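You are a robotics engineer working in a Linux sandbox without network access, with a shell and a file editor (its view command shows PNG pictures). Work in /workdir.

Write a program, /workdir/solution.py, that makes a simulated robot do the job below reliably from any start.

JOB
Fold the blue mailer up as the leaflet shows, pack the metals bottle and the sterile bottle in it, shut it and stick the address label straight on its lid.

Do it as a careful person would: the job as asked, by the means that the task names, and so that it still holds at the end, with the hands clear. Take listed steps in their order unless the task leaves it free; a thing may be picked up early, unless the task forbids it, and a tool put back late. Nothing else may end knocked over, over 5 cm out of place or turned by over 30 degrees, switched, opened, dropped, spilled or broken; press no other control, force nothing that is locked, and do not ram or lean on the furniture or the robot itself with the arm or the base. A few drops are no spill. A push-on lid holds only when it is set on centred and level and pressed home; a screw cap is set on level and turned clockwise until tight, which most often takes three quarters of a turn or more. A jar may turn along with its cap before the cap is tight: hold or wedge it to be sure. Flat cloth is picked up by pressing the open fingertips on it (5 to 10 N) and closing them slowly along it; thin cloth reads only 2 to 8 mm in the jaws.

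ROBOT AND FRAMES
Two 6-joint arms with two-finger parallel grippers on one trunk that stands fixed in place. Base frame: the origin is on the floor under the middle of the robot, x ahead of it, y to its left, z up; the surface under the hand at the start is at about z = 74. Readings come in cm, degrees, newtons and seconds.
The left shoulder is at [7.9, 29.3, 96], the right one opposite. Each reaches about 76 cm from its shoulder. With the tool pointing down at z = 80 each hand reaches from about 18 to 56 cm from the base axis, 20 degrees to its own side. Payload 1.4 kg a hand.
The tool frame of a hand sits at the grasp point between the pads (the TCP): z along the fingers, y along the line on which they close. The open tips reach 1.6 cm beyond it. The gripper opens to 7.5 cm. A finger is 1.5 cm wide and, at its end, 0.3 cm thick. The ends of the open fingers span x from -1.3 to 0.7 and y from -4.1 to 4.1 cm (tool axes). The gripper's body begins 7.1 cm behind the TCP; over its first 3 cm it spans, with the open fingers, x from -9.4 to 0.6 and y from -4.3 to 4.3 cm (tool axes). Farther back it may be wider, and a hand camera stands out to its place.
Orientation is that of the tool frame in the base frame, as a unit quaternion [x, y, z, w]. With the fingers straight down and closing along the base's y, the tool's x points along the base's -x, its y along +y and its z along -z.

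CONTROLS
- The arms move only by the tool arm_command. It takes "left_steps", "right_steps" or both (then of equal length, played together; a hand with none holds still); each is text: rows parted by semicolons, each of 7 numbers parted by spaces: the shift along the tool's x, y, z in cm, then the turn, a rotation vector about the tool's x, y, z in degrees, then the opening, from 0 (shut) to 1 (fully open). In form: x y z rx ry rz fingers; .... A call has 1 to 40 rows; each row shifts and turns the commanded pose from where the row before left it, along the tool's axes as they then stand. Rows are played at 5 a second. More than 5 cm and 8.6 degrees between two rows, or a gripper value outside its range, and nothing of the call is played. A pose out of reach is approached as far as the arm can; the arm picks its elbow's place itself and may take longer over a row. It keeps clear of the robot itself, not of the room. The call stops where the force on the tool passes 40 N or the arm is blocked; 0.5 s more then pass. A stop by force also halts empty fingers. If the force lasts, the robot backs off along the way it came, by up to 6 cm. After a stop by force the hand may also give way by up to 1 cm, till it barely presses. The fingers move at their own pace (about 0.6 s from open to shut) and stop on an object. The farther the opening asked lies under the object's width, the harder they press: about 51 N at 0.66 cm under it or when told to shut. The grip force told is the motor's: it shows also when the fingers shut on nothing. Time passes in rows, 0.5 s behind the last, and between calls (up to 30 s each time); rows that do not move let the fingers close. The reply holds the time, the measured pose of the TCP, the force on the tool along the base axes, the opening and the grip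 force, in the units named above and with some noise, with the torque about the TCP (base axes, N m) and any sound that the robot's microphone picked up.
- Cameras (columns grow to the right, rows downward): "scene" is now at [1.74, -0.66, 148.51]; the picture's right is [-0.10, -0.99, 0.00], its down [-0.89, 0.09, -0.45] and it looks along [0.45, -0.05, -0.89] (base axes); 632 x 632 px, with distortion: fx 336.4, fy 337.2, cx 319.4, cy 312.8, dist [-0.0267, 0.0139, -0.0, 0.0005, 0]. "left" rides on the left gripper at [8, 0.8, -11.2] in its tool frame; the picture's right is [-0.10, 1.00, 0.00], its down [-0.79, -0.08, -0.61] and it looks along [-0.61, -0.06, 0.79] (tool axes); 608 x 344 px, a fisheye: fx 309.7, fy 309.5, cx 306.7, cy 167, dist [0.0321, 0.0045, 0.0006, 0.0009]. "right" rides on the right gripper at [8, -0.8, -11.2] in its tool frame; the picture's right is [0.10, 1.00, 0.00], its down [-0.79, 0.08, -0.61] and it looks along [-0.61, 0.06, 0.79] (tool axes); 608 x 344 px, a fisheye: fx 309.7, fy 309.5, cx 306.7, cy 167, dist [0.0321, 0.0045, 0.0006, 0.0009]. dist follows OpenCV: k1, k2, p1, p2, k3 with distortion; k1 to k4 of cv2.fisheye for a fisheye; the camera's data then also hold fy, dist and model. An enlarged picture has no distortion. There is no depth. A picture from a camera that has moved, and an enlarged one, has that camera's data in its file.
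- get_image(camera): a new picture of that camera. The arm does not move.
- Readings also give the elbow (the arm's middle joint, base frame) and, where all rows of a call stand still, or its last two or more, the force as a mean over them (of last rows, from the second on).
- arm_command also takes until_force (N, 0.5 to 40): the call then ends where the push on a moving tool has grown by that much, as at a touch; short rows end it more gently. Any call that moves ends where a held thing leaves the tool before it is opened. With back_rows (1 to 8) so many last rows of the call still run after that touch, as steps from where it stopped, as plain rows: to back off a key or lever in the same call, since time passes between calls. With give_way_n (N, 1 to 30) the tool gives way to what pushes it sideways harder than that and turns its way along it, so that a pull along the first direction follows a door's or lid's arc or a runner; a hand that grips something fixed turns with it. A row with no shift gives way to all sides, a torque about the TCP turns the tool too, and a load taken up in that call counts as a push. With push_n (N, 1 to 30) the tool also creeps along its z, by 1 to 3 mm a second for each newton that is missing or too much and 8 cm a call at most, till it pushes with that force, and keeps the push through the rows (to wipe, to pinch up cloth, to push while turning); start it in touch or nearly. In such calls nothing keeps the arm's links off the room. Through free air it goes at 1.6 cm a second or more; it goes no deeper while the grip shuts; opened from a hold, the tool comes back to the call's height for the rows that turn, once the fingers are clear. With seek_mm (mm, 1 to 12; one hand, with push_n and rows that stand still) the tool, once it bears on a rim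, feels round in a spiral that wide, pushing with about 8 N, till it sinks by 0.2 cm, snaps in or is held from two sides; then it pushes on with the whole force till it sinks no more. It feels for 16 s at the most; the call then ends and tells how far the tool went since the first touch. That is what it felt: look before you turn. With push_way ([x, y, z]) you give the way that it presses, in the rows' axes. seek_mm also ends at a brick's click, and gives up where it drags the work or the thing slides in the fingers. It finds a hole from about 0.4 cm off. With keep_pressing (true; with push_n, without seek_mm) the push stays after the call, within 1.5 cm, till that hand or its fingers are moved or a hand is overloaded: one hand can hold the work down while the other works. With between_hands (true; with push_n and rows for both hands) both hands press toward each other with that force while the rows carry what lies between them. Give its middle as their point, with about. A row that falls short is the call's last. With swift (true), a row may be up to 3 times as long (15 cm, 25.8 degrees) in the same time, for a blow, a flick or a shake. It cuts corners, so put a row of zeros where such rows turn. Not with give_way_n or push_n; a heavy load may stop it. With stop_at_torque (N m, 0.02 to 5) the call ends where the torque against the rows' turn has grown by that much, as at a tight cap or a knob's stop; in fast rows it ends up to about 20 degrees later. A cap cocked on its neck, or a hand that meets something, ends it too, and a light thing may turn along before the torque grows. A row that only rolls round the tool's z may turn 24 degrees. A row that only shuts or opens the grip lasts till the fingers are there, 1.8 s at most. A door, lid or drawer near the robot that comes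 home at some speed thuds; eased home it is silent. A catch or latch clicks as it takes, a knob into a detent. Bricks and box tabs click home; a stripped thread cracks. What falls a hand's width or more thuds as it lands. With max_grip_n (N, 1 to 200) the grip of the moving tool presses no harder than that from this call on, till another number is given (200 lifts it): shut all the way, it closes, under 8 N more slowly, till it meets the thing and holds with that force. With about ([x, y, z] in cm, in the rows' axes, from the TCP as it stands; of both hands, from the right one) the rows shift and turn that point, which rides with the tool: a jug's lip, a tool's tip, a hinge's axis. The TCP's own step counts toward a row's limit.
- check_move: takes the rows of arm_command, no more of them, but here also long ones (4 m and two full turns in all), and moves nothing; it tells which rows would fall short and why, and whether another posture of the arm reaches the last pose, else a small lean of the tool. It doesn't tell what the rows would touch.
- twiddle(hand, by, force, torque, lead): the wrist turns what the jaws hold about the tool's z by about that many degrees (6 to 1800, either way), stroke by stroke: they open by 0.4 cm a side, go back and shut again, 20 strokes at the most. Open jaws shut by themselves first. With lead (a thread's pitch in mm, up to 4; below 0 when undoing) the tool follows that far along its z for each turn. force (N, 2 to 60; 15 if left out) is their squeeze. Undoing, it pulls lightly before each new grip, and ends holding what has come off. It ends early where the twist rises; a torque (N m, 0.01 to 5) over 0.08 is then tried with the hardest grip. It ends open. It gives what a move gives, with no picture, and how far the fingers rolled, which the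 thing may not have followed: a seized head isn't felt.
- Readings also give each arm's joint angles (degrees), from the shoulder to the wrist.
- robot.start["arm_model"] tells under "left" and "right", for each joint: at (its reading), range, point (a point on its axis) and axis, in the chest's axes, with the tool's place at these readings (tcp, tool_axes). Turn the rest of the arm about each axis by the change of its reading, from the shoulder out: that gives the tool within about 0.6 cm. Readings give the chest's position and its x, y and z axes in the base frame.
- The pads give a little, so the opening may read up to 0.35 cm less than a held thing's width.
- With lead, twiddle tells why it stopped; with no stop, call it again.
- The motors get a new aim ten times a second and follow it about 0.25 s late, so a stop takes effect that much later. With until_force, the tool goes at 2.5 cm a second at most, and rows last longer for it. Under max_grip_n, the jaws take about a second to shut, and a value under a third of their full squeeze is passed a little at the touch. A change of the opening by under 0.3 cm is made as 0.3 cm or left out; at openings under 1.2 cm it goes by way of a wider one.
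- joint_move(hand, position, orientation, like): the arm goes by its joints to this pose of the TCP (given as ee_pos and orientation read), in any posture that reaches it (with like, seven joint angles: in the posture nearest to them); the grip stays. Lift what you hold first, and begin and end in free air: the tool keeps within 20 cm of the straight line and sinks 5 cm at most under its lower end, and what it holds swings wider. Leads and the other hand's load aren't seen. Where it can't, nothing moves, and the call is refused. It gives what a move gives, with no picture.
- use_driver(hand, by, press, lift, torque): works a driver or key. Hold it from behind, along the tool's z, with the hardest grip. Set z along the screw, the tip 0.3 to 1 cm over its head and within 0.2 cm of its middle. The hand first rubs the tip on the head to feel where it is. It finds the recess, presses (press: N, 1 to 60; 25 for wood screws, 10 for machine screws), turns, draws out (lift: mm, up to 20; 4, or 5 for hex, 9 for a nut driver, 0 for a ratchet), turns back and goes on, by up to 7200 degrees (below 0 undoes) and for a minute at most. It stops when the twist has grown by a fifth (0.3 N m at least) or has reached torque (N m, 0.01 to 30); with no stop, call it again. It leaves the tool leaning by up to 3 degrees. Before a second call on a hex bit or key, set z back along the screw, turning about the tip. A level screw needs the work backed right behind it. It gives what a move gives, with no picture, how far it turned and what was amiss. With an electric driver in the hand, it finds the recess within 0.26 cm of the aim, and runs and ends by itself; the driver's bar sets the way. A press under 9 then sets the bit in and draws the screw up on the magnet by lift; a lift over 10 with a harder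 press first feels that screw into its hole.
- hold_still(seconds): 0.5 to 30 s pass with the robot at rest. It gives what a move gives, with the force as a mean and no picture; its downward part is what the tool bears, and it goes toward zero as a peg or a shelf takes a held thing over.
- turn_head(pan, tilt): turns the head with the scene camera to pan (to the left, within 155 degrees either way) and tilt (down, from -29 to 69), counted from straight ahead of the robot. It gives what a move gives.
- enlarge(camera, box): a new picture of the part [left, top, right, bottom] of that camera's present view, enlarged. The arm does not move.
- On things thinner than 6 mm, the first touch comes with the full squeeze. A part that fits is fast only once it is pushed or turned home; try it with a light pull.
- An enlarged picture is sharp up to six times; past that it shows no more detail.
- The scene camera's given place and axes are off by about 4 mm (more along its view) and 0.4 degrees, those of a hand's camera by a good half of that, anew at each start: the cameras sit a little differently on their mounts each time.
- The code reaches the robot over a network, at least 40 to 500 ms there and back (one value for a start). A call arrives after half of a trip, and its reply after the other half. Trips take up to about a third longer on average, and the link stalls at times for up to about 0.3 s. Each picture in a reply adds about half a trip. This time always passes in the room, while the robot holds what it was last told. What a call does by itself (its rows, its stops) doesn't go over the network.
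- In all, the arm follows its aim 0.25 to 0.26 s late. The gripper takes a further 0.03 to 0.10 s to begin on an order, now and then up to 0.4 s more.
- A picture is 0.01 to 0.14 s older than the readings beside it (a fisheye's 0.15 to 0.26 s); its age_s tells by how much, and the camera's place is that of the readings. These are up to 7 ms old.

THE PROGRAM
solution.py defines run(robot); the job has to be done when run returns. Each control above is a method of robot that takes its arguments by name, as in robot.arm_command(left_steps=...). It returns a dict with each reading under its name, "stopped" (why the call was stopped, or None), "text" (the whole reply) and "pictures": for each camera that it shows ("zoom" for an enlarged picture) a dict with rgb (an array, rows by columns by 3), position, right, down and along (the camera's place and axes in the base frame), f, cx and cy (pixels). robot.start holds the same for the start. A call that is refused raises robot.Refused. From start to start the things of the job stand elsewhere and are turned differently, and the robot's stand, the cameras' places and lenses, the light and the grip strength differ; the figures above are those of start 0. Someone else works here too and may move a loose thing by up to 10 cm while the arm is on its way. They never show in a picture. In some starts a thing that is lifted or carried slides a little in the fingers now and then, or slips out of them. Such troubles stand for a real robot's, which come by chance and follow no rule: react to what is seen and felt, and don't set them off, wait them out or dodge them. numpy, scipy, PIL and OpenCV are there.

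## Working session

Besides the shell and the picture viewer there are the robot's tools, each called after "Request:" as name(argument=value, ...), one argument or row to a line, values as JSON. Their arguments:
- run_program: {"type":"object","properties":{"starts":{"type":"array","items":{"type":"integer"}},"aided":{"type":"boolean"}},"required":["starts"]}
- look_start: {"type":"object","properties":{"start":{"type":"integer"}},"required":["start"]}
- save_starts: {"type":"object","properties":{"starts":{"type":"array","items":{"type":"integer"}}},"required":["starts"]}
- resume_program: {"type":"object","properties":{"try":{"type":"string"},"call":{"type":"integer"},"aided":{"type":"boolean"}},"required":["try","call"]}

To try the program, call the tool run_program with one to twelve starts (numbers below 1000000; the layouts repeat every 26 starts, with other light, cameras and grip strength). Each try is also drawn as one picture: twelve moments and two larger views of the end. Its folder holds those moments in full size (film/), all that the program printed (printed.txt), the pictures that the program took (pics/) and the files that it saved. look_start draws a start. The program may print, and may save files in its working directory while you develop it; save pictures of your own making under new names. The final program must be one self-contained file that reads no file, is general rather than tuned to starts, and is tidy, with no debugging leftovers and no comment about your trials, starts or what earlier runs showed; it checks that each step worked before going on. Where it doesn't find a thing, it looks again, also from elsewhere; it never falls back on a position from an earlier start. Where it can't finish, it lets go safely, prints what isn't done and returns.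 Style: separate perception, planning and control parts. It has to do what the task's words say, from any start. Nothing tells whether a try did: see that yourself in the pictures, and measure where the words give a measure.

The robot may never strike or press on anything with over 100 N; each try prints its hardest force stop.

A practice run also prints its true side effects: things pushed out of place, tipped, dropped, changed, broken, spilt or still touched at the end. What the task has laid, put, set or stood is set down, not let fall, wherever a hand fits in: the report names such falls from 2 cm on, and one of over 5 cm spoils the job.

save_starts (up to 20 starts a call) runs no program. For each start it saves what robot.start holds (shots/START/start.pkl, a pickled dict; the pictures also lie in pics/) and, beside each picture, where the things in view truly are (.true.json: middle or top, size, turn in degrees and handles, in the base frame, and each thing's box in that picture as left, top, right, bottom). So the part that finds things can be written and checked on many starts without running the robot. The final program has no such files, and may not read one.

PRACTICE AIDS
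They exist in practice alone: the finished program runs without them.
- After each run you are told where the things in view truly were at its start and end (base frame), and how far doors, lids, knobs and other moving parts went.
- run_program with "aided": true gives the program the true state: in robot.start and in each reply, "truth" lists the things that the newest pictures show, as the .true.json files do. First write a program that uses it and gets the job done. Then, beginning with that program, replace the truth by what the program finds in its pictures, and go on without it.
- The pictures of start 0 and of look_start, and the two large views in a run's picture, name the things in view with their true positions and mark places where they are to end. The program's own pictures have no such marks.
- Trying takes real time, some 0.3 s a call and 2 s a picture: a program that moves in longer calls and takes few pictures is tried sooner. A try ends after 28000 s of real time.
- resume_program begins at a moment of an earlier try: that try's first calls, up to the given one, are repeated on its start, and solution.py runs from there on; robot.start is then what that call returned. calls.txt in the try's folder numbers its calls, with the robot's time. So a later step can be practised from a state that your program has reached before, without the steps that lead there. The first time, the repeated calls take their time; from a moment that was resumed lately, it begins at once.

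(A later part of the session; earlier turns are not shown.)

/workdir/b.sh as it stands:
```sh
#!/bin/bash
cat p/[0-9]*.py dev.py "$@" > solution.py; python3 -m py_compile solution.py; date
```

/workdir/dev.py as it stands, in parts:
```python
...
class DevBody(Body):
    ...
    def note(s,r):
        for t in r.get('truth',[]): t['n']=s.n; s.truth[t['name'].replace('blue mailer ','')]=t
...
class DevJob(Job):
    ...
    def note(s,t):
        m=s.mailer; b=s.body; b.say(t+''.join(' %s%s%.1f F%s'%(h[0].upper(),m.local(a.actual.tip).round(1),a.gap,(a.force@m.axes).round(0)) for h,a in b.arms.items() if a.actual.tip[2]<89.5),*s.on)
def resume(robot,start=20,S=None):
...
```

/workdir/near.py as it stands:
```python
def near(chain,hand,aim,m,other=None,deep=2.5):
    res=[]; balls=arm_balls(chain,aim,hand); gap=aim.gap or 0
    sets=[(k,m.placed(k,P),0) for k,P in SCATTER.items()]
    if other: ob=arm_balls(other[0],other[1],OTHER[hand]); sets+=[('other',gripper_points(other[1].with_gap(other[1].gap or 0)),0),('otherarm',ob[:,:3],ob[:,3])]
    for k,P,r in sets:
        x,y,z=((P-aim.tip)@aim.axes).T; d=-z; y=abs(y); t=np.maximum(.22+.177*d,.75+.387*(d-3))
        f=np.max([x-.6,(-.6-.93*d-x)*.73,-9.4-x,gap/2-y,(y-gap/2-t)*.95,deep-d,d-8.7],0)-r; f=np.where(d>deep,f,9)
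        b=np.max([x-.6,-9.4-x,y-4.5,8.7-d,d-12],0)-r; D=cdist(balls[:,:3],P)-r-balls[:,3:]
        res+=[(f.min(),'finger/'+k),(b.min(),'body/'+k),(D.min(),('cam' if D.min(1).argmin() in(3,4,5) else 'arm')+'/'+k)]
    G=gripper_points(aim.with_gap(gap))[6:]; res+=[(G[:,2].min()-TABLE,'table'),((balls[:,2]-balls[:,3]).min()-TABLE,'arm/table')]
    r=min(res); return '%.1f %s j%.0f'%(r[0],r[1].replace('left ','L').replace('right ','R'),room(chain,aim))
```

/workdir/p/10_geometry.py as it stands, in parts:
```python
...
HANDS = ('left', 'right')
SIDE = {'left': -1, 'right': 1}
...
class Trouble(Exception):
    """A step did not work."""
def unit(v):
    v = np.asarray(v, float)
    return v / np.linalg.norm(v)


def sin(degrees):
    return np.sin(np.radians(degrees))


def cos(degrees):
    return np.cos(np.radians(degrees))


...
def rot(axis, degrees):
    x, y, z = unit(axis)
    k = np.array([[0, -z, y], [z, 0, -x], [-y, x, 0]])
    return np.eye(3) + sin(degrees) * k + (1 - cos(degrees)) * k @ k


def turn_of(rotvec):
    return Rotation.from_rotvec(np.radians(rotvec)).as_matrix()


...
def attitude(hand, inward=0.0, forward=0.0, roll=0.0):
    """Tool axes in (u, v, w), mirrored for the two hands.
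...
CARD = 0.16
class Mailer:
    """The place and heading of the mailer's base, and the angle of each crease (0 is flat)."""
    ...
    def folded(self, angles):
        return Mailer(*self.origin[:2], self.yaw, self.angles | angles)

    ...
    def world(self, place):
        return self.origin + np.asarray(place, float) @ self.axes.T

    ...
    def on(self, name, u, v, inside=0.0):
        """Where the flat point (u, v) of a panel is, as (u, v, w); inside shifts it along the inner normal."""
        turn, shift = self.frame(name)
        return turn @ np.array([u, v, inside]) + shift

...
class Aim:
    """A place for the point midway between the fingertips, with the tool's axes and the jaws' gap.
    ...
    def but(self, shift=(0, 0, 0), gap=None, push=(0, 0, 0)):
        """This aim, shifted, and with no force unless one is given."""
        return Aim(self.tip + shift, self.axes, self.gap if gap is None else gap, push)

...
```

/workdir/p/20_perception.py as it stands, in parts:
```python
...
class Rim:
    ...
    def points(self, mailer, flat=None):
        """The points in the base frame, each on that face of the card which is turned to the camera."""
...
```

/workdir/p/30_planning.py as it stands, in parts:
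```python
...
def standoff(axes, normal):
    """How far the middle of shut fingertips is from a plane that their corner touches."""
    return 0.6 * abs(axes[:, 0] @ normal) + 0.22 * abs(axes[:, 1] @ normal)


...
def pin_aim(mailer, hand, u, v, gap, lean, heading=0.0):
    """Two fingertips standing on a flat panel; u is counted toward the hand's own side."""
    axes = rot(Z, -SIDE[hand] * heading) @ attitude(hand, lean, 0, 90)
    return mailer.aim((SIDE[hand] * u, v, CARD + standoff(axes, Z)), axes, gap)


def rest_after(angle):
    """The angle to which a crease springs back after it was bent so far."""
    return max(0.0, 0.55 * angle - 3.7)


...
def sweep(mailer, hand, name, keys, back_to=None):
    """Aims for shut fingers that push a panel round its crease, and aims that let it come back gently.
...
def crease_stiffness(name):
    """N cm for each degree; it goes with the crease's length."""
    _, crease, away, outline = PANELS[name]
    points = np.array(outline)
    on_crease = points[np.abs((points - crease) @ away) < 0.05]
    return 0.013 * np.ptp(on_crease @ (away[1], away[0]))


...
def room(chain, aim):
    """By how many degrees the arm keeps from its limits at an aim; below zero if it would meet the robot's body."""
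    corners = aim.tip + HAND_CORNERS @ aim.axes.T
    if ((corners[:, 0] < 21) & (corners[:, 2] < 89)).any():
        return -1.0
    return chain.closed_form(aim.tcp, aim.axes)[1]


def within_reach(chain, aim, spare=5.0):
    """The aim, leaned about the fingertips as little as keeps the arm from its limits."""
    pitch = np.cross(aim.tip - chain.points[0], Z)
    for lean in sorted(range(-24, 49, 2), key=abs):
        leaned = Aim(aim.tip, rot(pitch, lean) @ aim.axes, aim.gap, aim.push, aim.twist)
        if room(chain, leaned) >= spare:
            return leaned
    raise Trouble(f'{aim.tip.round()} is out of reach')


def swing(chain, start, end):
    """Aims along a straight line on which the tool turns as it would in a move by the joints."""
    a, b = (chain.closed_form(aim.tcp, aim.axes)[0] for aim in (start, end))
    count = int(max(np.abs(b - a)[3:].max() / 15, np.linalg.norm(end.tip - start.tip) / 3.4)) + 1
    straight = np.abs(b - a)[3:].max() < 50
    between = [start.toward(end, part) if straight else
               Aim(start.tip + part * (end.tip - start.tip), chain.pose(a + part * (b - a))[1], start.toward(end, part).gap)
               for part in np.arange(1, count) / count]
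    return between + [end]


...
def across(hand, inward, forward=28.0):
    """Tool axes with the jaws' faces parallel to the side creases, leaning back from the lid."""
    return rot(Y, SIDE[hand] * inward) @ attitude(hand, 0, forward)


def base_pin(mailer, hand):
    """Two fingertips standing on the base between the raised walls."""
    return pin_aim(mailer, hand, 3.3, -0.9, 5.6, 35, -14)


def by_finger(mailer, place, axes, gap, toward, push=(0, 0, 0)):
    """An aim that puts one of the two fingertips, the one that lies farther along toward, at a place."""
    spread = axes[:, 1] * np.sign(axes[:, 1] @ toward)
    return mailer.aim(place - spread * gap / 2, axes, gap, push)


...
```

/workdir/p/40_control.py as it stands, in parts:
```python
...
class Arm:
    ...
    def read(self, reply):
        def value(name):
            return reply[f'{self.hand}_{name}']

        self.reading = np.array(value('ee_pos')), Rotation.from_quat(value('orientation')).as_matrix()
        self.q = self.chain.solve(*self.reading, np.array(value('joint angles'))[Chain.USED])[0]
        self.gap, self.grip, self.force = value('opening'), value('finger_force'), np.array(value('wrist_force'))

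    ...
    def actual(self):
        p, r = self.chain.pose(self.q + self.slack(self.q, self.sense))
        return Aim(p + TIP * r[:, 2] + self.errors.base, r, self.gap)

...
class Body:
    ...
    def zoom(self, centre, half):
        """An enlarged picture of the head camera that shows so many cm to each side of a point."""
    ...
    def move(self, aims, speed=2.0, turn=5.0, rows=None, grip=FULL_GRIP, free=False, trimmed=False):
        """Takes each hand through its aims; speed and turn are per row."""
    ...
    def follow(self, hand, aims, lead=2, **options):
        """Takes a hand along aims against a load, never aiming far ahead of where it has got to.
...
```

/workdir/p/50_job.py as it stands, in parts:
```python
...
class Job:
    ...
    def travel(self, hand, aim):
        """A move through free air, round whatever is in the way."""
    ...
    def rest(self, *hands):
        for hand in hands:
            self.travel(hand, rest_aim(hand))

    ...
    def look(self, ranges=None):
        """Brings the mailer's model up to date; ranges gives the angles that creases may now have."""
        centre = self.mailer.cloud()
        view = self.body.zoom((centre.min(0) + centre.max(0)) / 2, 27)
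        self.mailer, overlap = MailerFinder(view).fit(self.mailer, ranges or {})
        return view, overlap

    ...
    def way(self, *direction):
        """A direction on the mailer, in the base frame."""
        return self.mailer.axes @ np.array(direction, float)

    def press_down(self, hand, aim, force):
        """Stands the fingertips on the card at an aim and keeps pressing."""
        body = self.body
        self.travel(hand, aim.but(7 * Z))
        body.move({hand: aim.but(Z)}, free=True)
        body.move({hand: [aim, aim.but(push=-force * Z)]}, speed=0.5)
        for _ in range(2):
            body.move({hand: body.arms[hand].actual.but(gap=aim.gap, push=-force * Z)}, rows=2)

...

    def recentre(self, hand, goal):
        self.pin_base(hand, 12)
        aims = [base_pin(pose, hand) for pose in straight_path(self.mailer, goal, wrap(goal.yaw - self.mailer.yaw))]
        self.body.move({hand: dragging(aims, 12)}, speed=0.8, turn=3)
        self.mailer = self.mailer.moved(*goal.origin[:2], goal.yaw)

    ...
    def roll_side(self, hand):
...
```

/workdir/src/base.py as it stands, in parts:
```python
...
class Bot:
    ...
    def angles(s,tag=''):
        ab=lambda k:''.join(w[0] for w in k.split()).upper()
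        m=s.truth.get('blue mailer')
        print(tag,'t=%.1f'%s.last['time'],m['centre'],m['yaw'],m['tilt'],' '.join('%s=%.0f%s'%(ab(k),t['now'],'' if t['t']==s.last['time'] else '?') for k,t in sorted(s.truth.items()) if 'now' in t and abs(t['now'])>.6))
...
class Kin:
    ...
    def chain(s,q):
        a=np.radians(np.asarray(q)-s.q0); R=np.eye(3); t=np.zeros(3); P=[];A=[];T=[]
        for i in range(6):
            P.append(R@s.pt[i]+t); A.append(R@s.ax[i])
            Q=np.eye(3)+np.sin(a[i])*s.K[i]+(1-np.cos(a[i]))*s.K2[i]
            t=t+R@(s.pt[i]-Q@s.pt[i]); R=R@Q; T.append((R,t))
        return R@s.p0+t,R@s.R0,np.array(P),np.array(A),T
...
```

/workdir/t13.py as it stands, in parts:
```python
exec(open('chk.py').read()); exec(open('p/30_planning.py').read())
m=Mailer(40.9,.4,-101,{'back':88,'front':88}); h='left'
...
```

View /workdir/start0/pics/000_scene.png

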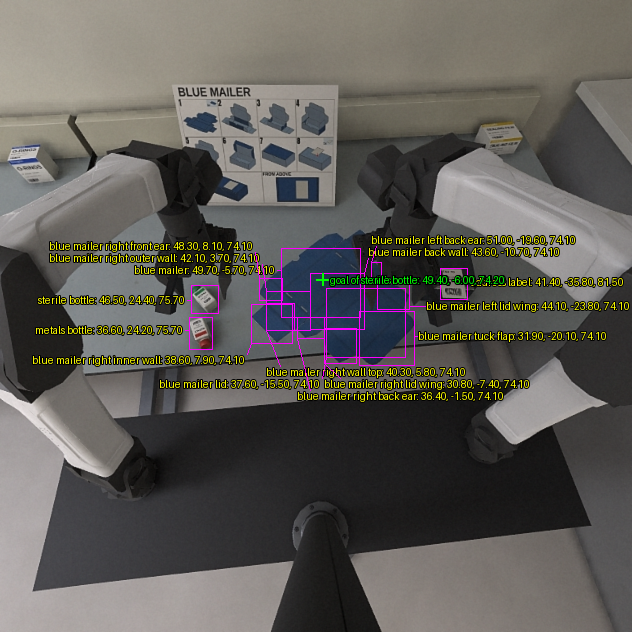

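```bash
cd /workdir && python3 - <<'E'
import re
s=open('p/30_planning.py').read()
s=s.replace("""    return pin_aim(mailer, hand, 3.3, -0.9, 5.6, 35, -14)
""","""    axes = across(hand, 0)
    return mailer.aim((SIDE[hand] * 4.6, -0.8, CARD + standoff(axes, Z)), axes, 5.5)
""")
open('p/30_planning.py','w').write(s)
s=open('p/50_job.py').read()
a=s.index("    def press_down"); b=s.index("    def recentre")
s=s[:a]+'''    def press_down(self, hand, aim, force, approach):
        """Stands the fingertips on the card at an aim and keeps pressing; approach gives the places on the way."""
        body = self.body
        self.travel(hand, aim.but(self.way(*approach[0])))
        body.move({hand: [aim.but(self.way(*place)) for place in approach[1:]] + [aim.but(Z)]}, free=True)
        body.move({hand: [aim, aim.but(push=-force * Z)]}, speed=0.5)
        for _ in range(2):
            body.move({hand: body.arms[hand].actual.but(gap=aim.gap, push=-force * Z)}, rows=2)

    def pin_base(self, hand, force=24):
        self.press_down(hand, base_pin(self.mailer, hand), force, [(0, -3, 10), (0, -0.5, 4)])

    def unpin_base(self, hand):
        aim = self.body.arms[hand].aim
        self.body.move({hand: [aim.but(), aim.but(self.way(0, -0.5, 4)), aim.but(self.way(0, -3, 10))]})

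'''+s[b:]
open('p/50_job.py','w').write(s)
E
cat > exp/i3.py <<'E'
SIDES=lambda h:{h+' outer':(0,95),h+' top':(0,100),h+' inner':(0,100)}
def run(robot):
    b,j=resume(robot); j.mailer=Mailer(39.7,.6,-95,{'back':88,'front':88,'right outer':90,'right top':96,'right inner':83,'right back ear':90,'right front ear':90,'left back ear':85,'left front ear':85,'left inner':12})
    b.chk=True; W={'left wing':(-30,30),'right wing':(-30,30),'left back ear':(-30,100),'left front ear':(-30,100)}; j.look(W|{'left inner':(0,24)})
    j.pin_base('right')
    j.on=('left in','left out','left top'); b.every=99; j.roll_side('left'); j.rest('left','right'); j.mailer=j.mailer.folded({'left outer':90,'left top':96,'left inner':83}); j.look(W|SIDES('left'),'end')
E
./b.sh exp/i3.py; ls runs | tail -3
```

```text
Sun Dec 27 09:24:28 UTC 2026
067_start20
068_start20
069_start20
```

Request:
resume_program(
  try="068_start20",
  call=400,
  aided=true,
)

```text
start 20: the program ran to its end; ended at 868 s after 66 calls; force stops 0; side effects: none; picture: runs/070_start20/film.png
truly, at the start (base frame, cm): blue mailer middle [37.1, 5.7, 74.1], turned -92.0 degrees; metals bottle middle [34.9, 36.2, 75.7], turned 122.0 degrees; blue mailer inside top [37.5, 5.6, 74.2], turned -92.0 degrees; sterile bottle middle [55.1, 32.0, 75.7], turned -4.0 degrees; address label middle [40.3, -43.4, 81.5], turned -75.0 degrees; blue mailer left inner wall middle [37.8, 23.2, 74.1], turned to 0.0 degrees (shut 90.0, open 0.0); blue mailer left wall top middle [37.7, 20.5, 74.1], turned to 0.0 degrees (shut 90.0, open 0.0); blue mailer right front ear middle [29.1, -5.7, 74.1], turned to -0.0 degrees (shut 90.0, open 0.0); blue mailer left front ear middle [29.9, 17.6, 74.1],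 turned to -0.0 degrees (shut 90.0, open 0.0); blue mailer left outer wall middle [37.6, 17.8, 74.1], turned to 0.0 degrees (shut 90.0, open 0.0); blue mailer right outer wall middle [36.7, -6.4, 74.1], turned to 0.0 degrees (shut 90.0, open 0.0); blue mailer right wall top middle [36.6, -9.2, 74.1], turned to 0.0 degrees (shut 90.0, open 0.0); blue mailer right inner wall middle [36.5, -11.8, 74.1], turned to 0.0 degrees (shut 90.0, open 0.0); blue mailer left back ear middle [45.2, 17.0, 74.1], turned to 0.0 degrees (shut 90.0, open 0.0); blue mailer front wall middle [29.4, 5.9, 74.1], turned to 0.0 degrees (shut 90.0, open 0.0); blue mailer right back ear middle [44.3, -6.2, 74.1], turned to 0.0 degrees (shut 90.0, open 0.0)
truly, at the end (base frame, cm): blue mailer middle [39.8, -0.1, 74.1], turned -93.0 degrees; metals bottle middle [34.9, 36.2, 75.7], turned 122.0 degrees; blue mailer inside top [40.2, -0.2, 74.2], turned -93.0 degrees; sterile bottle middle [55.1, 32.0, 75.7], turned -4.0 degrees; address label middle [40.3, -43.4, 81.5], turned -75.0 degrees; blue mailer right lid wing middle [44.2, -10.9, 84.5], turned to 13.5 degrees (shut 90.0, open 0.0); blue mailer left lid wing middle [46.2, 10.1, 84.5], turned to -11.8 degrees (shut 90.0, open 0.0); blue mailer right wall top middle [39.3, -9.5, 79.1], turned to 95.8 degrees (shut 90.0, open 0.0); blue mailer left wall top middle [40.4, 9.2, 79.1], turned to 90.1 degrees (shut 90.0, open 0.0); blue mailer left front ear middle [37.3, 9.4, 76.5], turned to 89.5 degrees (shut 90.0, open 0.0); blue mailer right outer wall middle [39.3, -9.7, 76.6], turned to 89.5 degrees (shut 90.0, open 0.0); blue mailer left outer wall middle [40.4, 9.4, 76.6], turned to 89.5 degrees (shut 90.0, open 0.0); label feeder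 middle [44.4, -42.3, 77.7], turned -75.0 degrees; blue mailer right inner wall middle [39.3, -9.2, 76.6], turned to 83.3 degrees (shut 90.0, open 0.0); blue mailer left inner wall middle [40.4, 9.0, 76.6], turned to 89.7 degrees (shut 90.0, open 0.0); blue mailer right back ear middle [42.3, -9.7, 76.5], turned to 89.5 degrees (shut 90.0, open 0.0)
truly, parts that move: blue mailer left inner wall turns from 90 (shut) to 0 (open) degrees: 0 at the start, 0 to 104.1 on the way, 89.7 at the end; blue mailer left wall top turns from 90 (shut) to 0 (open) degrees: 0 at the start, -0.4 to 100.6 on the way, 90.1 at the end; blue mailer right front ear turns from 90 (shut) to 0 (open) degrees: -0 at the start, -0 to 89.5 on the way, 89.5 at the end; blue mailer left front ear turns from 90 (shut) to 0 (open) degrees: -0 at the start, -0 to 105.1 on the way, 89.5 at the end; blue mailer left outer wall turns from 90 (shut) to 0 (open) degrees: 0 at the start, -0.2 to 90.5 on the way, 89.5 at the end; blue mailer right outer wall turns from 90 (shut) to 0 (open) degrees: 0 at the start, 0 to 89.5 on the way, 89.5 at the end; blue mailer right wall top turns from 90 (shut) to 0 (open) degrees: 0 at the start, 0 to 96 on the way, 95.8 at the end; blue mailer right inner wall turns from 90 (shut) to 0 (open) degrees: 0 at the start, 0 to 83.3 on the way, 83.3 at the end
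#5 (39.5 0.2 -95)d[-0.2  0. ]-0 ov0.96 front=0(84) back=0(87) LFE=84 LBE=0(84) LI=12 LW=-12 RW=14
excess 0.02749488435136982
open L[-15.1   0.6   5.7]7.5 F[ 0. -3.  2.] R[ 4.3 -0.4  1.4]5.5 F[-1. -1. 23.] #33 [39.7, 0.1, 74.1] -95.0 0 LI=20 LO=64 LT=6
up L[-7.9 -0.7  5.3]5.1 F[-5.  3. -0.] R[ 4.3 -0.4  1.4]5.5 F[-2. -2. 22.] #35 [39.7, 0.1, 74.1] -95.0 0 LI=35 LO=90 LT=31
double L[-9.1 -0.8  3. ]1.3 F[ 2. -2.  4.] R[ 4.4 -0.4  1.4]5.5 F[-2. -2. 21.] #39 [39.8, 0.1, 74.1] -95.0 0 LI=62 LO=89 LT=100
held L[-9.   1.5  3.4]3.7 F[-2. -0. 10.] R[ 4.4 -0.4  1.4]5.5 F[-1. -0. 22.] #41 [39.8, 0.0, 74.1] -95.0 0 LI=34 LO=88 LT=92
led L[-9.   1.5  3.4]3.7 F[-1.  1.  8.] R[-8.4 -2.5  3.3]3.6 F[ 5. -2.  2.] #47 [39.8, 0.0, 74.3] -95.0 1 LI=47 LO=88 LT=93
eased L[-9.5  1.4  4.1]3.6 F[ 1.  2. -3.] R[-8.6 -2.4  3.3]3.6 F[ 5. -1.  2.] #49 [39.3, 0.3, 74.1] -98.0 0 LI=47 LO=88 LT=90
home L[-9.5  1.4  4.1]3.6 F[ 1.  1. -3.] R[-9.6 -2.5  2.6]0.8 F[ 3. -2.  2.] #53 [39.5, 0.4, 74.1] -97.0 0 LI=104 LO=90 LT=76
SOUND 55 heard: click, click
pressed 12 L[-9.2  1.7  3.6]3.7 F[-3. -0. 13.] R[-9.6 -2.5  2.6]0.8 F[ 4. -1.  1.] #55 [39.5, 0.4, 74.1] -97.0 0 LI=93 LO=90 LT=88
end#66 (39.6 -0.1 -94)d[-0.2 -0. ]-1 ov0.96 LFE=90(81) LBE=90?(81) LO=90 LT=90(18) LI=90(84) LW=-12 RW=14
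```

```bash
cd /workdir && cat > t17.py <<'E'
exec(open('off.py').read()); exec(open('near.py').read())
A={'back':88,'front':88}
for h in HANDS: A|={h+' outer':90,h+' top':92,h+' inner':87,h+' front ear':90,h+' back ear':90}
for c in (37.5,41.5):
  m=Mailer(c,0,-90,A)
  for h in HANDS:
    for roll in (90,-90):
      print(c,h,roll,[ (lean,[int(room(CH[h],m.aim((SIDE[h]*u,v,11),attitude(h,lean,0,roll),7.5))) for u,v in ((12,9.4),(9,6),(6,5.3))]) for lean in (30,45,55,65,75,85)])
E
python3 t17.py
```

```text
37.5 left 90 [(30, [37, 44, 46]), (45, [43, 45, 46]), (55, [33, 35, 36]), (65, [23, 24, 26]), (75, [13, 14, 16]), (85, [3, 4, 8])]
37.5 left -90 [(30, [19, 14, 8]), (45, [24, 17, 10]), (55, [26, 18, 10]), (65, [23, 18, 8]), (75, [13, 13, 0]), (85, [3, -8, -31])]
37.5 right 90 [(30, [37, 44, 45]), (45, [43, 45, 46]), (55, [33, 35, 36]), (65, [23, 24, 26]), (75, [13, 14, 16]), (85, [3, 5, 8])]
37.5 right -90 [(30, [19, 14, 8]), (45, [24, 17, 10]), (55, [26, 18, 10]), (65, [23, 18, 8]), (75, [13, 13, 0]), (85, [3, -9, -31])]
41.5 left 90 [(30, [30, 37, 39]), (45, [37, 44, 46]), (55, [33, 34, 35]), (65, [23, 24, 25]), (75, [13, 14, 16]), (85, [3, 4, 7])]
41.5 left -90 [(30, [20, 15, 10]), (45, [24, 18, 12]), (55, [26, 19, 12]), (65, [22, 19, 9]), (75, [13, 13, 1]), (85, [3, -6, -28])]
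41.5 right 90 [(30, [30, 37, 39]), (45, [37, 44, 46]), (55, [33, 34, 36]), (65, [23, 24, 25]), (75, [13, 14, 16]), (85, [3, 4, 8])]
41.5 right -90 [(30, [20, 15, 10]), (45, [24, 18, 12]), (55, [26, 19, 12]), (65, [23, 19, 9]), (75, [13, 13, 1]), (85, [3, -6, -28])]
```

```bash
cd /workdir && cat >> p/30_planning.py <<'E'


TUCK_KEYS = [(-30, 3.5, 23.7, 55, -10, 0), (40, 3.5, 23.7, 55, -10, 0), (80, 3.5, 23.5, 52, -5, 0), (116, 3.5, 23.2, 48, 5, 0)]


def astride_lid(mailer, hand, out, before, gap, push=(0, 0, 0)):
    """Jaws that come from the side; the front fingertip is so far out from the wing's crease and before the lid."""
    lean = mailer.angles['back'] + mailer.angles['lid'] - 90
    place = mailer.on('lid', SIDE[hand] * (8.76 + out), 15.7, before)
    return by_finger(mailer, place, rot(X, lean) @ attitude(hand, 72, 0, 90), gap, -Y, push)


def wing_wrap(mailer, hand):
    """Aims on which the front finger takes a wing round its crease till the jaws can pinch it to the lid."""
    aims = []
    for angle in range(-40, 151, 10):
        normal = mailer.folded({hand + ' wing': angle}).normal(hand + ' wing')
        force = crease_stiffness(hand + ' wing') * max(0, angle - rest_after(angle)) / 2.8
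        gap = np.interp(angle, (100, 150), (5.5, 2.4))
        aims.append(astride_lid(mailer, hand, 2.8 * cos(angle), 2.8 * sin(angle), gap, force * normal))
    return aims
E
cat >> p/50_job.py <<'E'

    def hold_lid(self, hand):
        body = self.body
        self.travel(hand, astride_lid(self.mailer, hand, 8, 3, 6))
        body.move({hand: astride_lid(self.mailer, hand, -2.2, 3, 6)}, free=True)
        body.move({hand: astride_lid(self.mailer, hand, -2.2, 0, 0)}, rows=6)

    def let_go_of_lid(self, hand):
        self.body.move({hand: astride_lid(self.mailer, hand, -2.2, 3, 6)}, rows=5)
        self.body.move({hand: astride_lid(self.mailer, hand, 8, 3, 6)})

    def fold_tuck(self, hand):
        forth, back = sweep(self.mailer, hand, 'tuck', TUCK_KEYS)
        self.travel(hand, forth[0].but(self.way(SIDE[hand] * 4, 2, 5)))
        self.body.move({hand: forth[0]}, free=True)
        self.body.follow(hand, forth, lead=4, speed=1.2)
        self.note('tuck')
        self.body.move({hand: [*back, back[-1].but(self.way(SIDE[hand] * 4, 1, 5))]}, speed=1.5)

    def wrap_wing(self, hand):
        body, aims = self.body, wing_wrap(self.mailer, hand)
        self.travel(hand, aims[0].but(self.way(SIDE[hand] * 6, 1, 1)))
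        body.move({hand: aims[0]}, free=True)
        body.follow(hand, aims, lead=4, speed=1.2)
        self.note('wrapped')
        body.move({hand: astride_lid(self.mailer, hand, -2.8, 0.3, 0)}, rows=6)
        self.note('pinched')

    def unwrap_wing(self, hand):
        aims = [aim.but(push=aim.push / 2) for aim in wing_wrap(self.mailer, hand)[:-9:-1]]
        self.body.move({hand: aims[0]}, rows=5)
        self.body.move({hand: [*aims, aims[-1].but(self.way(SIDE[hand] * 8, 0, 2))]}, speed=1.2)
E
cat > exp/k1.py <<'E'
BOX={'back':88,'front':88}
for _h in HANDS: BOX|={_h+' outer':90,_h+' top':92,_h+' inner':87,_h+' front ear':90,_h+' back ear':90}
W={'lid':(-30,40),'tuck':(-20,110),'left wing':(-30,110),'right wing':(-30,110)}
def run(robot):
    b,j=resume(robot); j.mailer=Mailer(39.8,-.1,-93,BOX)
    b.chk=True; j.look(W); j.on=b.only=('lid','tuck','wing','back'); b.every=2
    j.hold_lid('left'); j.note('hold'); j.fold_tuck('right'); j.mailer=j.mailer.folded({'tuck':60}); j.wrap_wing('right'); b.zoom(j.mailer.world((0,3,8)),22)
    j.let_go_of_lid('left'); j.wrap_wing('left'); j.unwrap_wing('left'); j.note('L off'); j.unwrap_wing('right'); j.mailer=j.mailer.folded({'left wing':85,'right wing':85}); j.rest('left','right'); j.look(W,'end')
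E
./b.sh exp/k1.py; tail -2 runs/070*/calls.txt | cut -c1-150
```

```text
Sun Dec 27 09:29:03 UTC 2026
465 866.8 s arm_command
466 867.2 s enlarge
```

Request:
resume_program(
  try="070_start20",
  call=465,
  aided=true,
)

```text
start 20: the program ran to its end; ended at 977 s after 79 calls; force stops 0; side effects: none; picture: runs/071_start20/film.png
truly, at the start (base frame, cm): blue mailer middle [37.1, 5.7, 74.1], turned -92.0 degrees; metals bottle middle [34.9, 36.2, 75.7], turned 122.0 degrees; blue mailer inside top [37.5, 5.6, 74.2], turned -92.0 degrees; sterile bottle middle [55.1, 32.0, 75.7], turned -4.0 degrees; address label middle [40.3, -43.4, 81.5], turned -75.0 degrees; blue mailer left inner wall middle [37.8, 23.2, 74.1], turned to 0.0 degrees (shut 90.0, open 0.0); blue mailer left wall top middle [37.7, 20.5, 74.1], turned to 0.0 degrees (shut 90.0, open 0.0); blue mailer right front ear middle [29.1, -5.7, 74.1], turned to -0.0 degrees (shut 90.0, open 0.0); blue mailer left front ear middle [29.9, 17.6, 74.1], turned to -0.0 degrees (shut 90.0, open 0.0); blue mailer left outer wall middle [37.6, 17.8, 74.1], turned to 0.0 degrees (shut 90.0, open 0.0); blue mailer right outer wall middle [36.7, -6.4, 74.1], turned to 0.0 degrees (shut 90.0, open 0.0); blue mailer right wall top middle [36.6, -9.2, 74.1], turned to 0.0 degrees (shut 90.0, open 0.0); blue mailer right inner wall middle [36.5, -11.8, 74.1], turned to 0.0 degrees (shut 90.0, open 0.0); blue mailer left back ear middle [45.2, 17.0, 74.1], turned to 0.0 degrees (shut 90.0, open 0.0); blue mailer front wall middle [29.4, 5.9, 74.1], turned to 0.0 degrees (shut 90.0, open 0.0); blue mailer right back ear middle [44.3, -6.2, 74.1], turned to 0.0 degrees (shut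 90.0, open 0.0)
truly, at the end (base frame, cm): blue mailer middle [41.3, 1.8, 74.1], turned -94.0 degrees; metals bottle middle [34.9, 36.2, 75.7], turned 122.0 degrees; blue mailer inside top [41.7, 1.7, 74.2], turned -94.0 degrees; sterile bottle middle [55.1, 32.0, 75.7], turned -4.0 degrees; address label middle [40.3, -43.4, 81.5], turned -75.0 degrees; blue mailer left wall top middle [41.9, 11.1, 79.1], turned to 89.8 degrees (shut 90.0, open 0.0); blue mailer left lid wing middle [47.6, 11.9, 84.5], turned to -7.9 degrees (shut 90.0, open 0.0); blue mailer left front ear middle [38.9, 11.3, 76.5], turned to 89.5 degrees (shut 90.0, open 0.0); blue mailer left outer wall middle [42.0, 11.3, 76.6], turned to 89.4 degrees (shut 90.0, open 0.0); blue mailer left inner wall middle [41.9, 10.8, 76.7], turned to 89.4 degrees (shut 90.0, open 0.0); blue mailer right lid wing middle [44.3, -6.8, 84.5], turned to 103.6 degrees (shut 90.0, open 0.0); blue mailer right wall top middle [40.6, -7.6, 79.1], turned to 95.7 degrees (shut 90.0, open 0.0); label feeder middle [44.4, -42.3, 77.7], turned -75.0 degrees; blue mailer left back ear middle [44.9, 10.9, 76.4], turned to 89.5 degrees (shut 90.0, open 0.0); blue mailer right outer wall middle [40.6, -7.8, 76.6], turned to 89.5 degrees (shut 90.0, open 0.0); blue mailer right inner wall middle [40.7, -7.3, 76.6], turned to 83.5 degrees (shut 90.0, open 0.0)
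truly, parts that move: blue mailer left inner wall turns from 90 (shut) to 0 (open) degrees: 0 at the start, 0 to 104.1 on the way, 89.4 at the end; blue mailer left wall top turns from 90 (shut) to 0 (open) degrees: 0 at the start, 0 to 100.6 on the way, 89.8 at the end; blue mailer right front ear turns from 90 (shut) to 0 (open) degrees: -0 at the start, -0 to 89.5 on the way, 89.5 at the end; blue mailer left front ear turns from 90 (shut) to 0 (open) degrees: -0 at the start, -0 to 90.2 on the way, 89.5 at the end; blue mailer left outer wall turns from 90 (shut) to 0 (open) degrees: 0 at the start, 0 to 90.5 on the way, 89.4 at the end; blue mailer right outer wall turns from 90 (shut) to 0 (open) degrees: 0 at the start, 0 to 89.5 on the way, 89.5 at the end; blue mailer right wall top turns from 90 (shut) to 0 (open) degrees: 0 at the start, 0 to 96 on the way, 95.7 at the end; blue mailer right inner wall turns from 90 (shut) to 0 (open) degrees: 0 at the start, 0 to 83.5 on the way, 83.5 at the end
#5 (39.6 -0.1 -94)d[-0.2 -0. ]-1 ov0.96 front=0(86) back=0(88) LW=-12 RFE=0(90) RBE=0(90) RW=14
hold L[-6.5  5.4 10.4]0.1 F[ 0.  4. -0.] #11 [39.3, -0.1, 74.2] -94.0 1 back=89 LBE=90 LW=-4 RW=14
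7/8 e[ 0.1  0.3 -0.2] F[ 7.  1. -0.] #19 [38.9, 0.1, 74.3] -94.0 2 back=89 LBE=90 LW=-3 RW=14 tuck=5
12/13 e[0.  0.3 0.4] F[10. -1.  2.] #23 [38.6, 0.2, 74.2] -95.0 1 back=89 LBE=90 LW=-3 RW=14 tuck=26
20/21 e[ 0.1 -0.5  0.1] F[ 4. -1.  3.] #27 [38.7, 0.1, 74.1] -94.0 0 back=89 LBE=90 LW=-4 lid=-2 RW=14 tuck=93
tuck L[-6.7  5.  10.4]0.1 F[0. 4. 0.] R[ 3.5  3.  14.6]0.0 F[-0.  3.  3.] #29 [38.6, 0.1, 74.4] -93.0 3 back=89 LBE=90 LW=-4 RW=14 tuck=126
4/4 e[-0.1 -0.1  0.1] F[ 6. -1. -1.] #37 [38.7, 0.2, 74.4] -93.0 2 back=89 LBE=90 LW=-4 RW=14 tuck=66
12/12 e[-0.2 -0.   0. ] F[ 4. -3. -2.] #41 [38.8, 0.4, 74.5] -93.0 2 back=89? LBE=90 LW=-3 RW=78 tuck=66
19/19 e[0.3 0.6 0. ] F[-6. -2.  0.] #45 [39.5, 0.6, 74.4] -92.0 2 back=89? LBE=90 LW=-4 RW=154 tuck=66
wrapped L[-7.1  5.4 10.5]0.1 F[-2.  3.  0.] R[ 6.6  6.  10.5]2.4 F[ 2. -6.  0.] #45 [39.5, 0.6, 74.4] -92.0 2 back=89? LBE=90 LW=-4 RW=154 tuck=66
pinched L[-7.1  5.4 10.6]0.1 F[-1.  3.  0.] R[ 6.3  5.5 10.6]0.4 F[3. 4. 1.] #47 [39.5, 0.7, 74.4] -93.0 1 back=89? LBE=90 LW=-3 RW=172 tuck=66
9/8 e[ 0.3 -0.5 -0.2] F[ 5.  2. -2.] #60 [40.4, 1.4, 74.2] -99.0 1 back=89? LBE=90 LW=-12 RW=172 tuck=66
19/18 e[-0.1  0.9  0.5] F[ 5.  2. -2.] #64 [40.4, 1.6, 74.3] -99.0 0 back=89? LBE=90 LW=-10 RW=172 tuck=64
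wrapped L[-6.6  6.2 11. ]3.0 F[-3.  5. -2.] R[ 6.1  5.3 10.6]0.3 F[ 1.  3. -0.] #64 [40.4, 1.6, 74.3] -99.0 0 back=89? LBE=90 LW=-10 RW=172 tuck=64
pinched L[-6.5  5.8 10.8]0.1 F[-4.  4. -1.] R[ 6.2  5.6 10.5]0.4 F[2. 3. 0.] #66 [40.1, 0.9, 74.1] -94.0 0 back=89? LBE=90 LW=-3 RW=172 tuck=14
L off L[-17.2   5.5  12.4]5.5 F[ 4. -5.  0.] R[ 6.2  5.5 10.5]0.3 F[0. 3. 0.] #70 [40.4, 1.2, 74.1] -97.0 0 back=90 LBE=90 LW=-8 RW=172 tuck=38
end#79 (41.1 1.8 -94)d[-0.2  0. ]-0 ov0.96 tuck=38? LW=-8 RBE=0(90) RW=104
```

```bash
cd /workdir && python3 - <<'E'
s=open('p/30_planning.py').read()
a=s.index("def astride_lid")
s=s[:a]+'''def astride_lid(mailer, hand, out, before, gap, heading=0.0, push=(0, 0, 0)):
    """Jaws that come from the side; the front fingertip is so far out from the wing's crease and before the lid."""
    lean = mailer.angles['back'] + mailer.angles['lid'] - 90
    place = mailer.on('lid', SIDE[hand] * (8.76 + out), 14.7, before)
    axes = rot(X, lean) @ rot(Z, SIDE[hand] * heading) @ attitude(hand, 74, 0, 90)
    return by_finger(mailer, place, axes, gap, -Y, push)


def wing_wrap(mailer, hand):
    """Aims on which the front finger takes a wing round its crease till the jaws could pinch it to the lid."""
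    aims = [astride_lid(mailer, hand, 2.7, -behind, 5.5) for behind in (3.4, 2.7, 2, 1.4, 0.7)]
    for angle in range(0, 141, 14):
        normal = mailer.folded({hand + ' wing': angle}).normal(hand + ' wing')
        force = crease_stiffness(hand + ' wing') * (angle - rest_after(angle)) / 2.7
        gap = np.interp(angle, (100, 140), (5.5, 2.6))
        aims.append(astride_lid(mailer, hand, 2.7 * cos(angle), 2.7 * sin(angle), gap, 0, force * normal))
    return aims
'''
s=s.replace("(116, 3.5, 23.2, 48, 5, 0)","(110, 3.5, 23.2, 48, 5, 0)")
open('p/30_planning.py','w').write(s)
s=open('p/50_job.py').read()
s=s.replace("""        body.move({hand: astride_lid(self.mailer, hand, -2.8, 0.3, 0)}, rows=6)
        self.note('pinched')
""","""
    def pinch_wing(self, hand):
        self.body.move({hand: astride_lid(self.mailer, hand, -2.2, 0.3, 0, 5)}, rows=6)
        self.note('pinched')
""").replace("[:-9:-1]","[:-7:-1]")
open('p/50_job.py','w').write(s)
E
cat > exp/k1.py <<'E'
BOX={'back':88,'front':88}
for _h in HANDS: BOX|={_h+' outer':90,_h+' top':92,_h+' inner':87,_h+' front ear':90,_h+' back ear':90}
W={'lid':(-30,40),'tuck':(-20,110),'left wing':(-30,110),'right wing':(-30,110)}
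def run(robot):
    b,j=resume(robot); j.mailer=Mailer(39.8,-.1,-93,BOX)
    j.look(W); j.on=b.only=('lid','tuck','wing'); b.every=99
    j.hold_lid('left'); j.fold_tuck('right'); j.mailer=j.mailer.folded({'tuck':60}); j.wrap_wing('right'); j.pinch_wing('right')
    j.let_go_of_lid('left'); j.note('L free'); j.wrap_wing('left'); b.zoom(j.mailer.world((0,3,8)),22); j.unwrap_wing('left'); j.unwrap_wing('right'); j.mailer=j.mailer.folded({'left wing':85,'right wing':85}); j.rest('left','right'); j.look(W,'end')
E
./b.sh exp/k1.py
```

```text
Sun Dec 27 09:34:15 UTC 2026
```

Request:
resume_program(
  try="070_start20",
  call=465,
  aided=true,
)

```text
start 20: the program crashed; ended at 928 s after 29 calls; force stops 0; side effects: kit mailer lid is still touched; kit mailer right dust is still touched; picture: runs/072_start20/film.png
truly, at the start (base frame, cm): blue mailer middle [37.1, 5.7, 74.1], turned -92.0 degrees; metals bottle middle [34.9, 36.2, 75.7], turned 122.0 degrees; blue mailer inside top [37.5, 5.6, 74.2], turned -92.0 degrees; sterile bottle middle [55.1, 32.0, 75.7], turned -4.0 degrees; address label middle [40.3, -43.4, 81.5], turned -75.0 degrees; blue mailer left inner wall middle [37.8, 23.2, 74.1], turned to 0.0 degrees (shut 90.0, open 0.0); blue mailer left wall top middle [37.7, 20.5, 74.1], turned to 0.0 degrees (shut 90.0, open 0.0); blue mailer right front ear middle [29.1, -5.7, 74.1], turned to -0.0 degrees (shut 90.0, open 0.0); blue mailer left front ear middle [29.9, 17.6, 74.1], turned to -0.0 degrees (shut 90.0, open 0.0); blue mailer left outer wall middle [37.6, 17.8, 74.1], turned to 0.0 degrees (shut 90.0, open 0.0); blue mailer right outer wall middle [36.7, -6.4, 74.1], turned to 0.0 degrees (shut 90.0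, open 0.0); blue mailer right wall top middle [36.6, -9.2, 74.1], turned to 0.0 degrees (shut 90.0, open 0.0); blue mailer right inner wall middle [36.5, -11.8, 74.1], turned to 0.0 degrees (shut 90.0, open 0.0); blue mailer left back ear middle [45.2, 17.0, 74.1], turned to 0.0 degrees (shut 90.0, open 0.0); blue mailer front wall middle [29.4, 5.9, 74.1], turned to 0.0 degrees (shut 90.0, open 0.0); blue mailer right back ear middle [44.3, -6.2, 74.1], turned to 0.0 degrees (shut 90.0, open 0.0)
truly, at the end (base frame, cm): blue mailer middle [39.5, 0.6, 74.1], turned -93.0 degrees; metals bottle middle [34.9, 36.2, 75.7], turned 122.0 degrees; blue mailer inside top [39.9, 0.6, 74.2], turned -93.0 degrees; sterile bottle middle [55.1, 32.0, 75.7], turned -4.0 degrees; address label middle [40.3, -43.4, 81.5], turned -75.0 degrees; blue mailer right lid wing middle [44.4, -6.5, 84.5], turned to 172.0 degrees (shut 90.0, open 0.0); blue mailer left lid wing middle [45.8, 10.9, 84.5], turned to -9.7 degrees (shut 90.0, open 0.0); blue mailer right wall top middle [39.1, -8.7, 79.1], turned to 95.7 degrees (shut 90.0, open 0.0); blue mailer lid middle [45.0, 0.4, 84.3], turned to -0.3 degrees (shut 90.0, open 0.0); blue mailer right inner wall middle [39.1, -8.4, 76.6], turned to 83.4 degrees (shut 90.0, open 0.0); blue mailer right outer wall middle [39.1, -8.9, 76.6], turned to 89.5 degrees (shut 90.0, open 0.0); blue mailer left wall top middle [40.0, 10.0, 79.1], turned to 89.8 degrees (shut 90.0, open 0.0); blue mailer tuck flap middle [43.1, 0.4, 90.6], turned to 60.1 degrees (shut 90.0, open 0.0); blue mailer back wall middle [44.9, 0.4, 76.6], turned to 89.5 degrees (shut 90.0, open 0.0); blue mailer left outer wall middle [40.0, 10.2, 76.6], turned to 89.4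 degrees (shut 90.0, open 0.0); blue mailer left inner wall middle [40.0, 9.7, 76.7], turned to 89.4 degrees (shut 90.0, open 0.0)
truly, parts that move: blue mailer left inner wall turns from 90 (shut) to 0 (open) degrees: 0 at the start, 0 to 89.7 on the way, 89.4 at the end; blue mailer left wall top turns from 90 (shut) to 0 (open) degrees: 0 at the start, 0 to 90.1 on the way, 89.8 at the end; blue mailer right front ear turns from 90 (shut) to 0 (open) degrees: -0 at the start, -0 to -0 on the way, -0 at the end; blue mailer left front ear turns from 90 (shut) to 0 (open) degrees: -0 at the start, -0 to -0 on the way, -0 at the end; blue mailer left outer wall turns from 90 (shut) to 0 (open) degrees: 0 at the start, 0 to 89.5 on the way, 89.4 at the end; blue mailer right outer wall turns from 90 (shut) to 0 (open) degrees: 0 at the start, 0 to 89.5 on the way, 89.5 at the end; blue mailer right wall top turns from 90 (shut) to 0 (open) degrees: 0 at the start, 0 to 95.8 on the way, 95.7 at the end; blue mailer right inner wall turns from 90 (shut) to 0 (open) degrees: 0 at the start, 0 to 83.4 on the way, 83.4 at the end
#5 (39.6 -0.1 -94)d[-0.2 -0. ]-1 ov0.96 front=0(87) back=0(88) LFE=0(90) LBE=0(90) LW=-12 RFE=0(90) RBE=0(90) RW=14
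tuck L[-6.7  5.   9.3]0.1 F[0. 4. 0.] R[ 3.5  2.8 14.9]0.0 F[-1.  1.  3.] #18 [38.7, 0.2, 74.5] -94.0 4 LW=-4 lid=2 RW=14 tuck=115
wrapped L[-7.1  5.4  9.5]0.1 F[-1.  3. -1.] R[6.7 5.6 9.7]2.6 F[ 1.  3. -1.] #26 [39.8, 0.7, 74.3] -93.0 0 LW=-4 RW=142 tuck=60
pinched L[-7.1  5.3  9.5]0.1 F[-0.  1. -0.] R[6.6 5.5 9.8]0.3 F[-1. -4.  2.] #27 [39.6, 0.7, 74.3] -93.0 0 LW=-4 RW=172 tuck=60
L free L[-16.8   5.5   9.5]6.0 F[ 3. -4.  1.] R[6.6 5.3 9.7]0.3 F[-1. -4.  2.] #29 [39.5, 0.6, 74.1] -93.0 0 LW=-10 RW=172 tuck=60
Traceback (most recent call last):
  File "solution.py", line 1590, in run
    j.let_go_of_lid('left'); j.note('L free'); j.wrap_wing('left'); b.zoom(j.mailer.world((0,3,8)),22); j.unwrap_wing('left'); j.unwrap_wing('right'); j.mailer=j.mailer.folded({'left wing':85,'right wing':85}); j.rest('left','right'); j.look(W,'end')
                                               ~~~~~~~~~~~^^^^^^^^
  File "solution.py", line 1478, in wrap_wing
    self.travel(hand, aims[0].but(self.way(SIDE[hand] * 6, 1, 1)))
    ~~~~~~~~~~~^^^^^^^^^^^^^^^^^^^^^^^^^^^^^^^^^^^^^^^^^^^^^^^^^^^
  File "solution.py", line 1289, in travel
    aim = within_reach(arm.chain, aim.with_gap(arm.aim.gap) if aim.gap is None else aim)
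  File "solution.py", line 795, in within_reach
    raise Trouble(f'{aim.tip.round()} is out of reach')
<run_path>.Trouble: [53. 17. 84.] is out of reach
```

```bash
cd /workdir && python3 - <<'E'
s=open('p/30_planning.py').read()
a=s.index("def within_reach"); b=s.index("def swing")
s=s[:a]+'''LEANS = sorted([(pitch, 0, 0) for pitch in range(-24, 49, 2)]
               + [lean for lean in itertools.product((-16, -8, 0, 8, 16, 24), (-12, -6, 0, 6, 12), (-10, -5, 0, 5, 10)) if any(lean[1:])],
               key=lambda lean: np.linalg.norm(np.multiply(lean, (1, 1.3, 1.3))))


def within_reach(chain, aim, spare=5.0):
    """The aim, leaned about the fingertips as little as keeps the arm from its limits."""
    pitch = unit(np.cross(aim.tip - chain.points[0], Z))
    about = np.column_stack([pitch, np.cross(Z, pitch), Z])
    for lean in LEANS:
        leaned = Aim(aim.tip, turn_of(about @ lean) @ aim.axes, aim.gap, aim.push, aim.twist)
        if room(chain, leaned) >= spare:
            return leaned
    raise Trouble(f'{aim.tip.round()} is out of reach')


'''+s[b:]
s=s.replace("def astride_lid(mailer, hand, out, before, gap, heading=0.0, push=(0, 0, 0)):","def astride_lid(mailer, hand, out, before, gap, heading=0.0, push=(0, 0, 0)):").replace("attitude(hand, 74, 0, 90)","attitude(hand, np.interp(out, (-1, 2), (72, 62)), 0, 90)")
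open('p/30_planning.py','w').write(s)
E
cat > t17.py <<'E'
exec(open('off.py').read()); exec(open('near.py').read())
A={'back':88,'front':88,'tuck':60}
for h in HANDS: A|={h+' outer':90,h+' top':92,h+' inner':87,h+' front ear':90,h+' back ear':90}
for c in (37.5,42.5):
 for yaw in (-96,-84):
  m=Mailer(c,0,yaw,A)
  for h in HANDS:
    w=wing_wrap(m,h); print(c,yaw,h,[int(room(CH[h],a)) for a in [w[0].but(m.axes@(SIDE[h]*6,1,1))]+w[::2]+[astride_lid(m,h,-2.2,.3,0,5),astride_lid(m,h,8,3,6)]])
m=Mailer(39,0,-90,A)
for a,ang in zip(wing_wrap(m,'left')[5:],range(0,141,14)): print(ang,near(CH['left'],'left',a,m.folded({'left wing':ang+12})),end=' | ')
E
python3 t17.py; ./b.sh exp/k1.py
```

```text
37.5 -96 left [10, 25, 25, 25, 25, 26, 22, 18, 16, 15, 15]
37.5 -96 right [26, 27, 27, 27, 27, 28, 25, 22, 21, 18, 26]
37.5 -84 left [25, 27, 27, 27, 27, 28, 25, 22, 21, 18, 26]
37.5 -84 right [10, 25, 25, 25, 25, 26, 22, 18, 16, 15, 15]
42.5 -96 left [-17, 5, 15, 25, 25, 25, 22, 18, 16, 15, 15]
42.5 -96 right [26, 27, 27, 27, 27, 28, 25, 21, 20, 18, 26]
42.5 -84 left [26, 27, 27, 27, 27, 28, 25, 21, 20, 18, 26]
42.5 -84 right [-17, 5, 15, 24, 25, 25, 22, 18, 16, 15, 15]
0 0.1 finger/Lwing j26 | 14 0.4 finger/Lwing j26 | 28 0.7 finger/Lwing j27 | 42 6.3 arm/table j27 | 56 5.8 arm/table j25 | 70 5.3 arm/table j23 | 84 4.8 arm/table j21 | 98 4.2 arm/table j20 | 112 2.1 finger/tuck j18 | 126 1.4 finger/tuck j18 | 140 0.9 finger/lid j19 | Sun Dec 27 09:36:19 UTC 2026
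```

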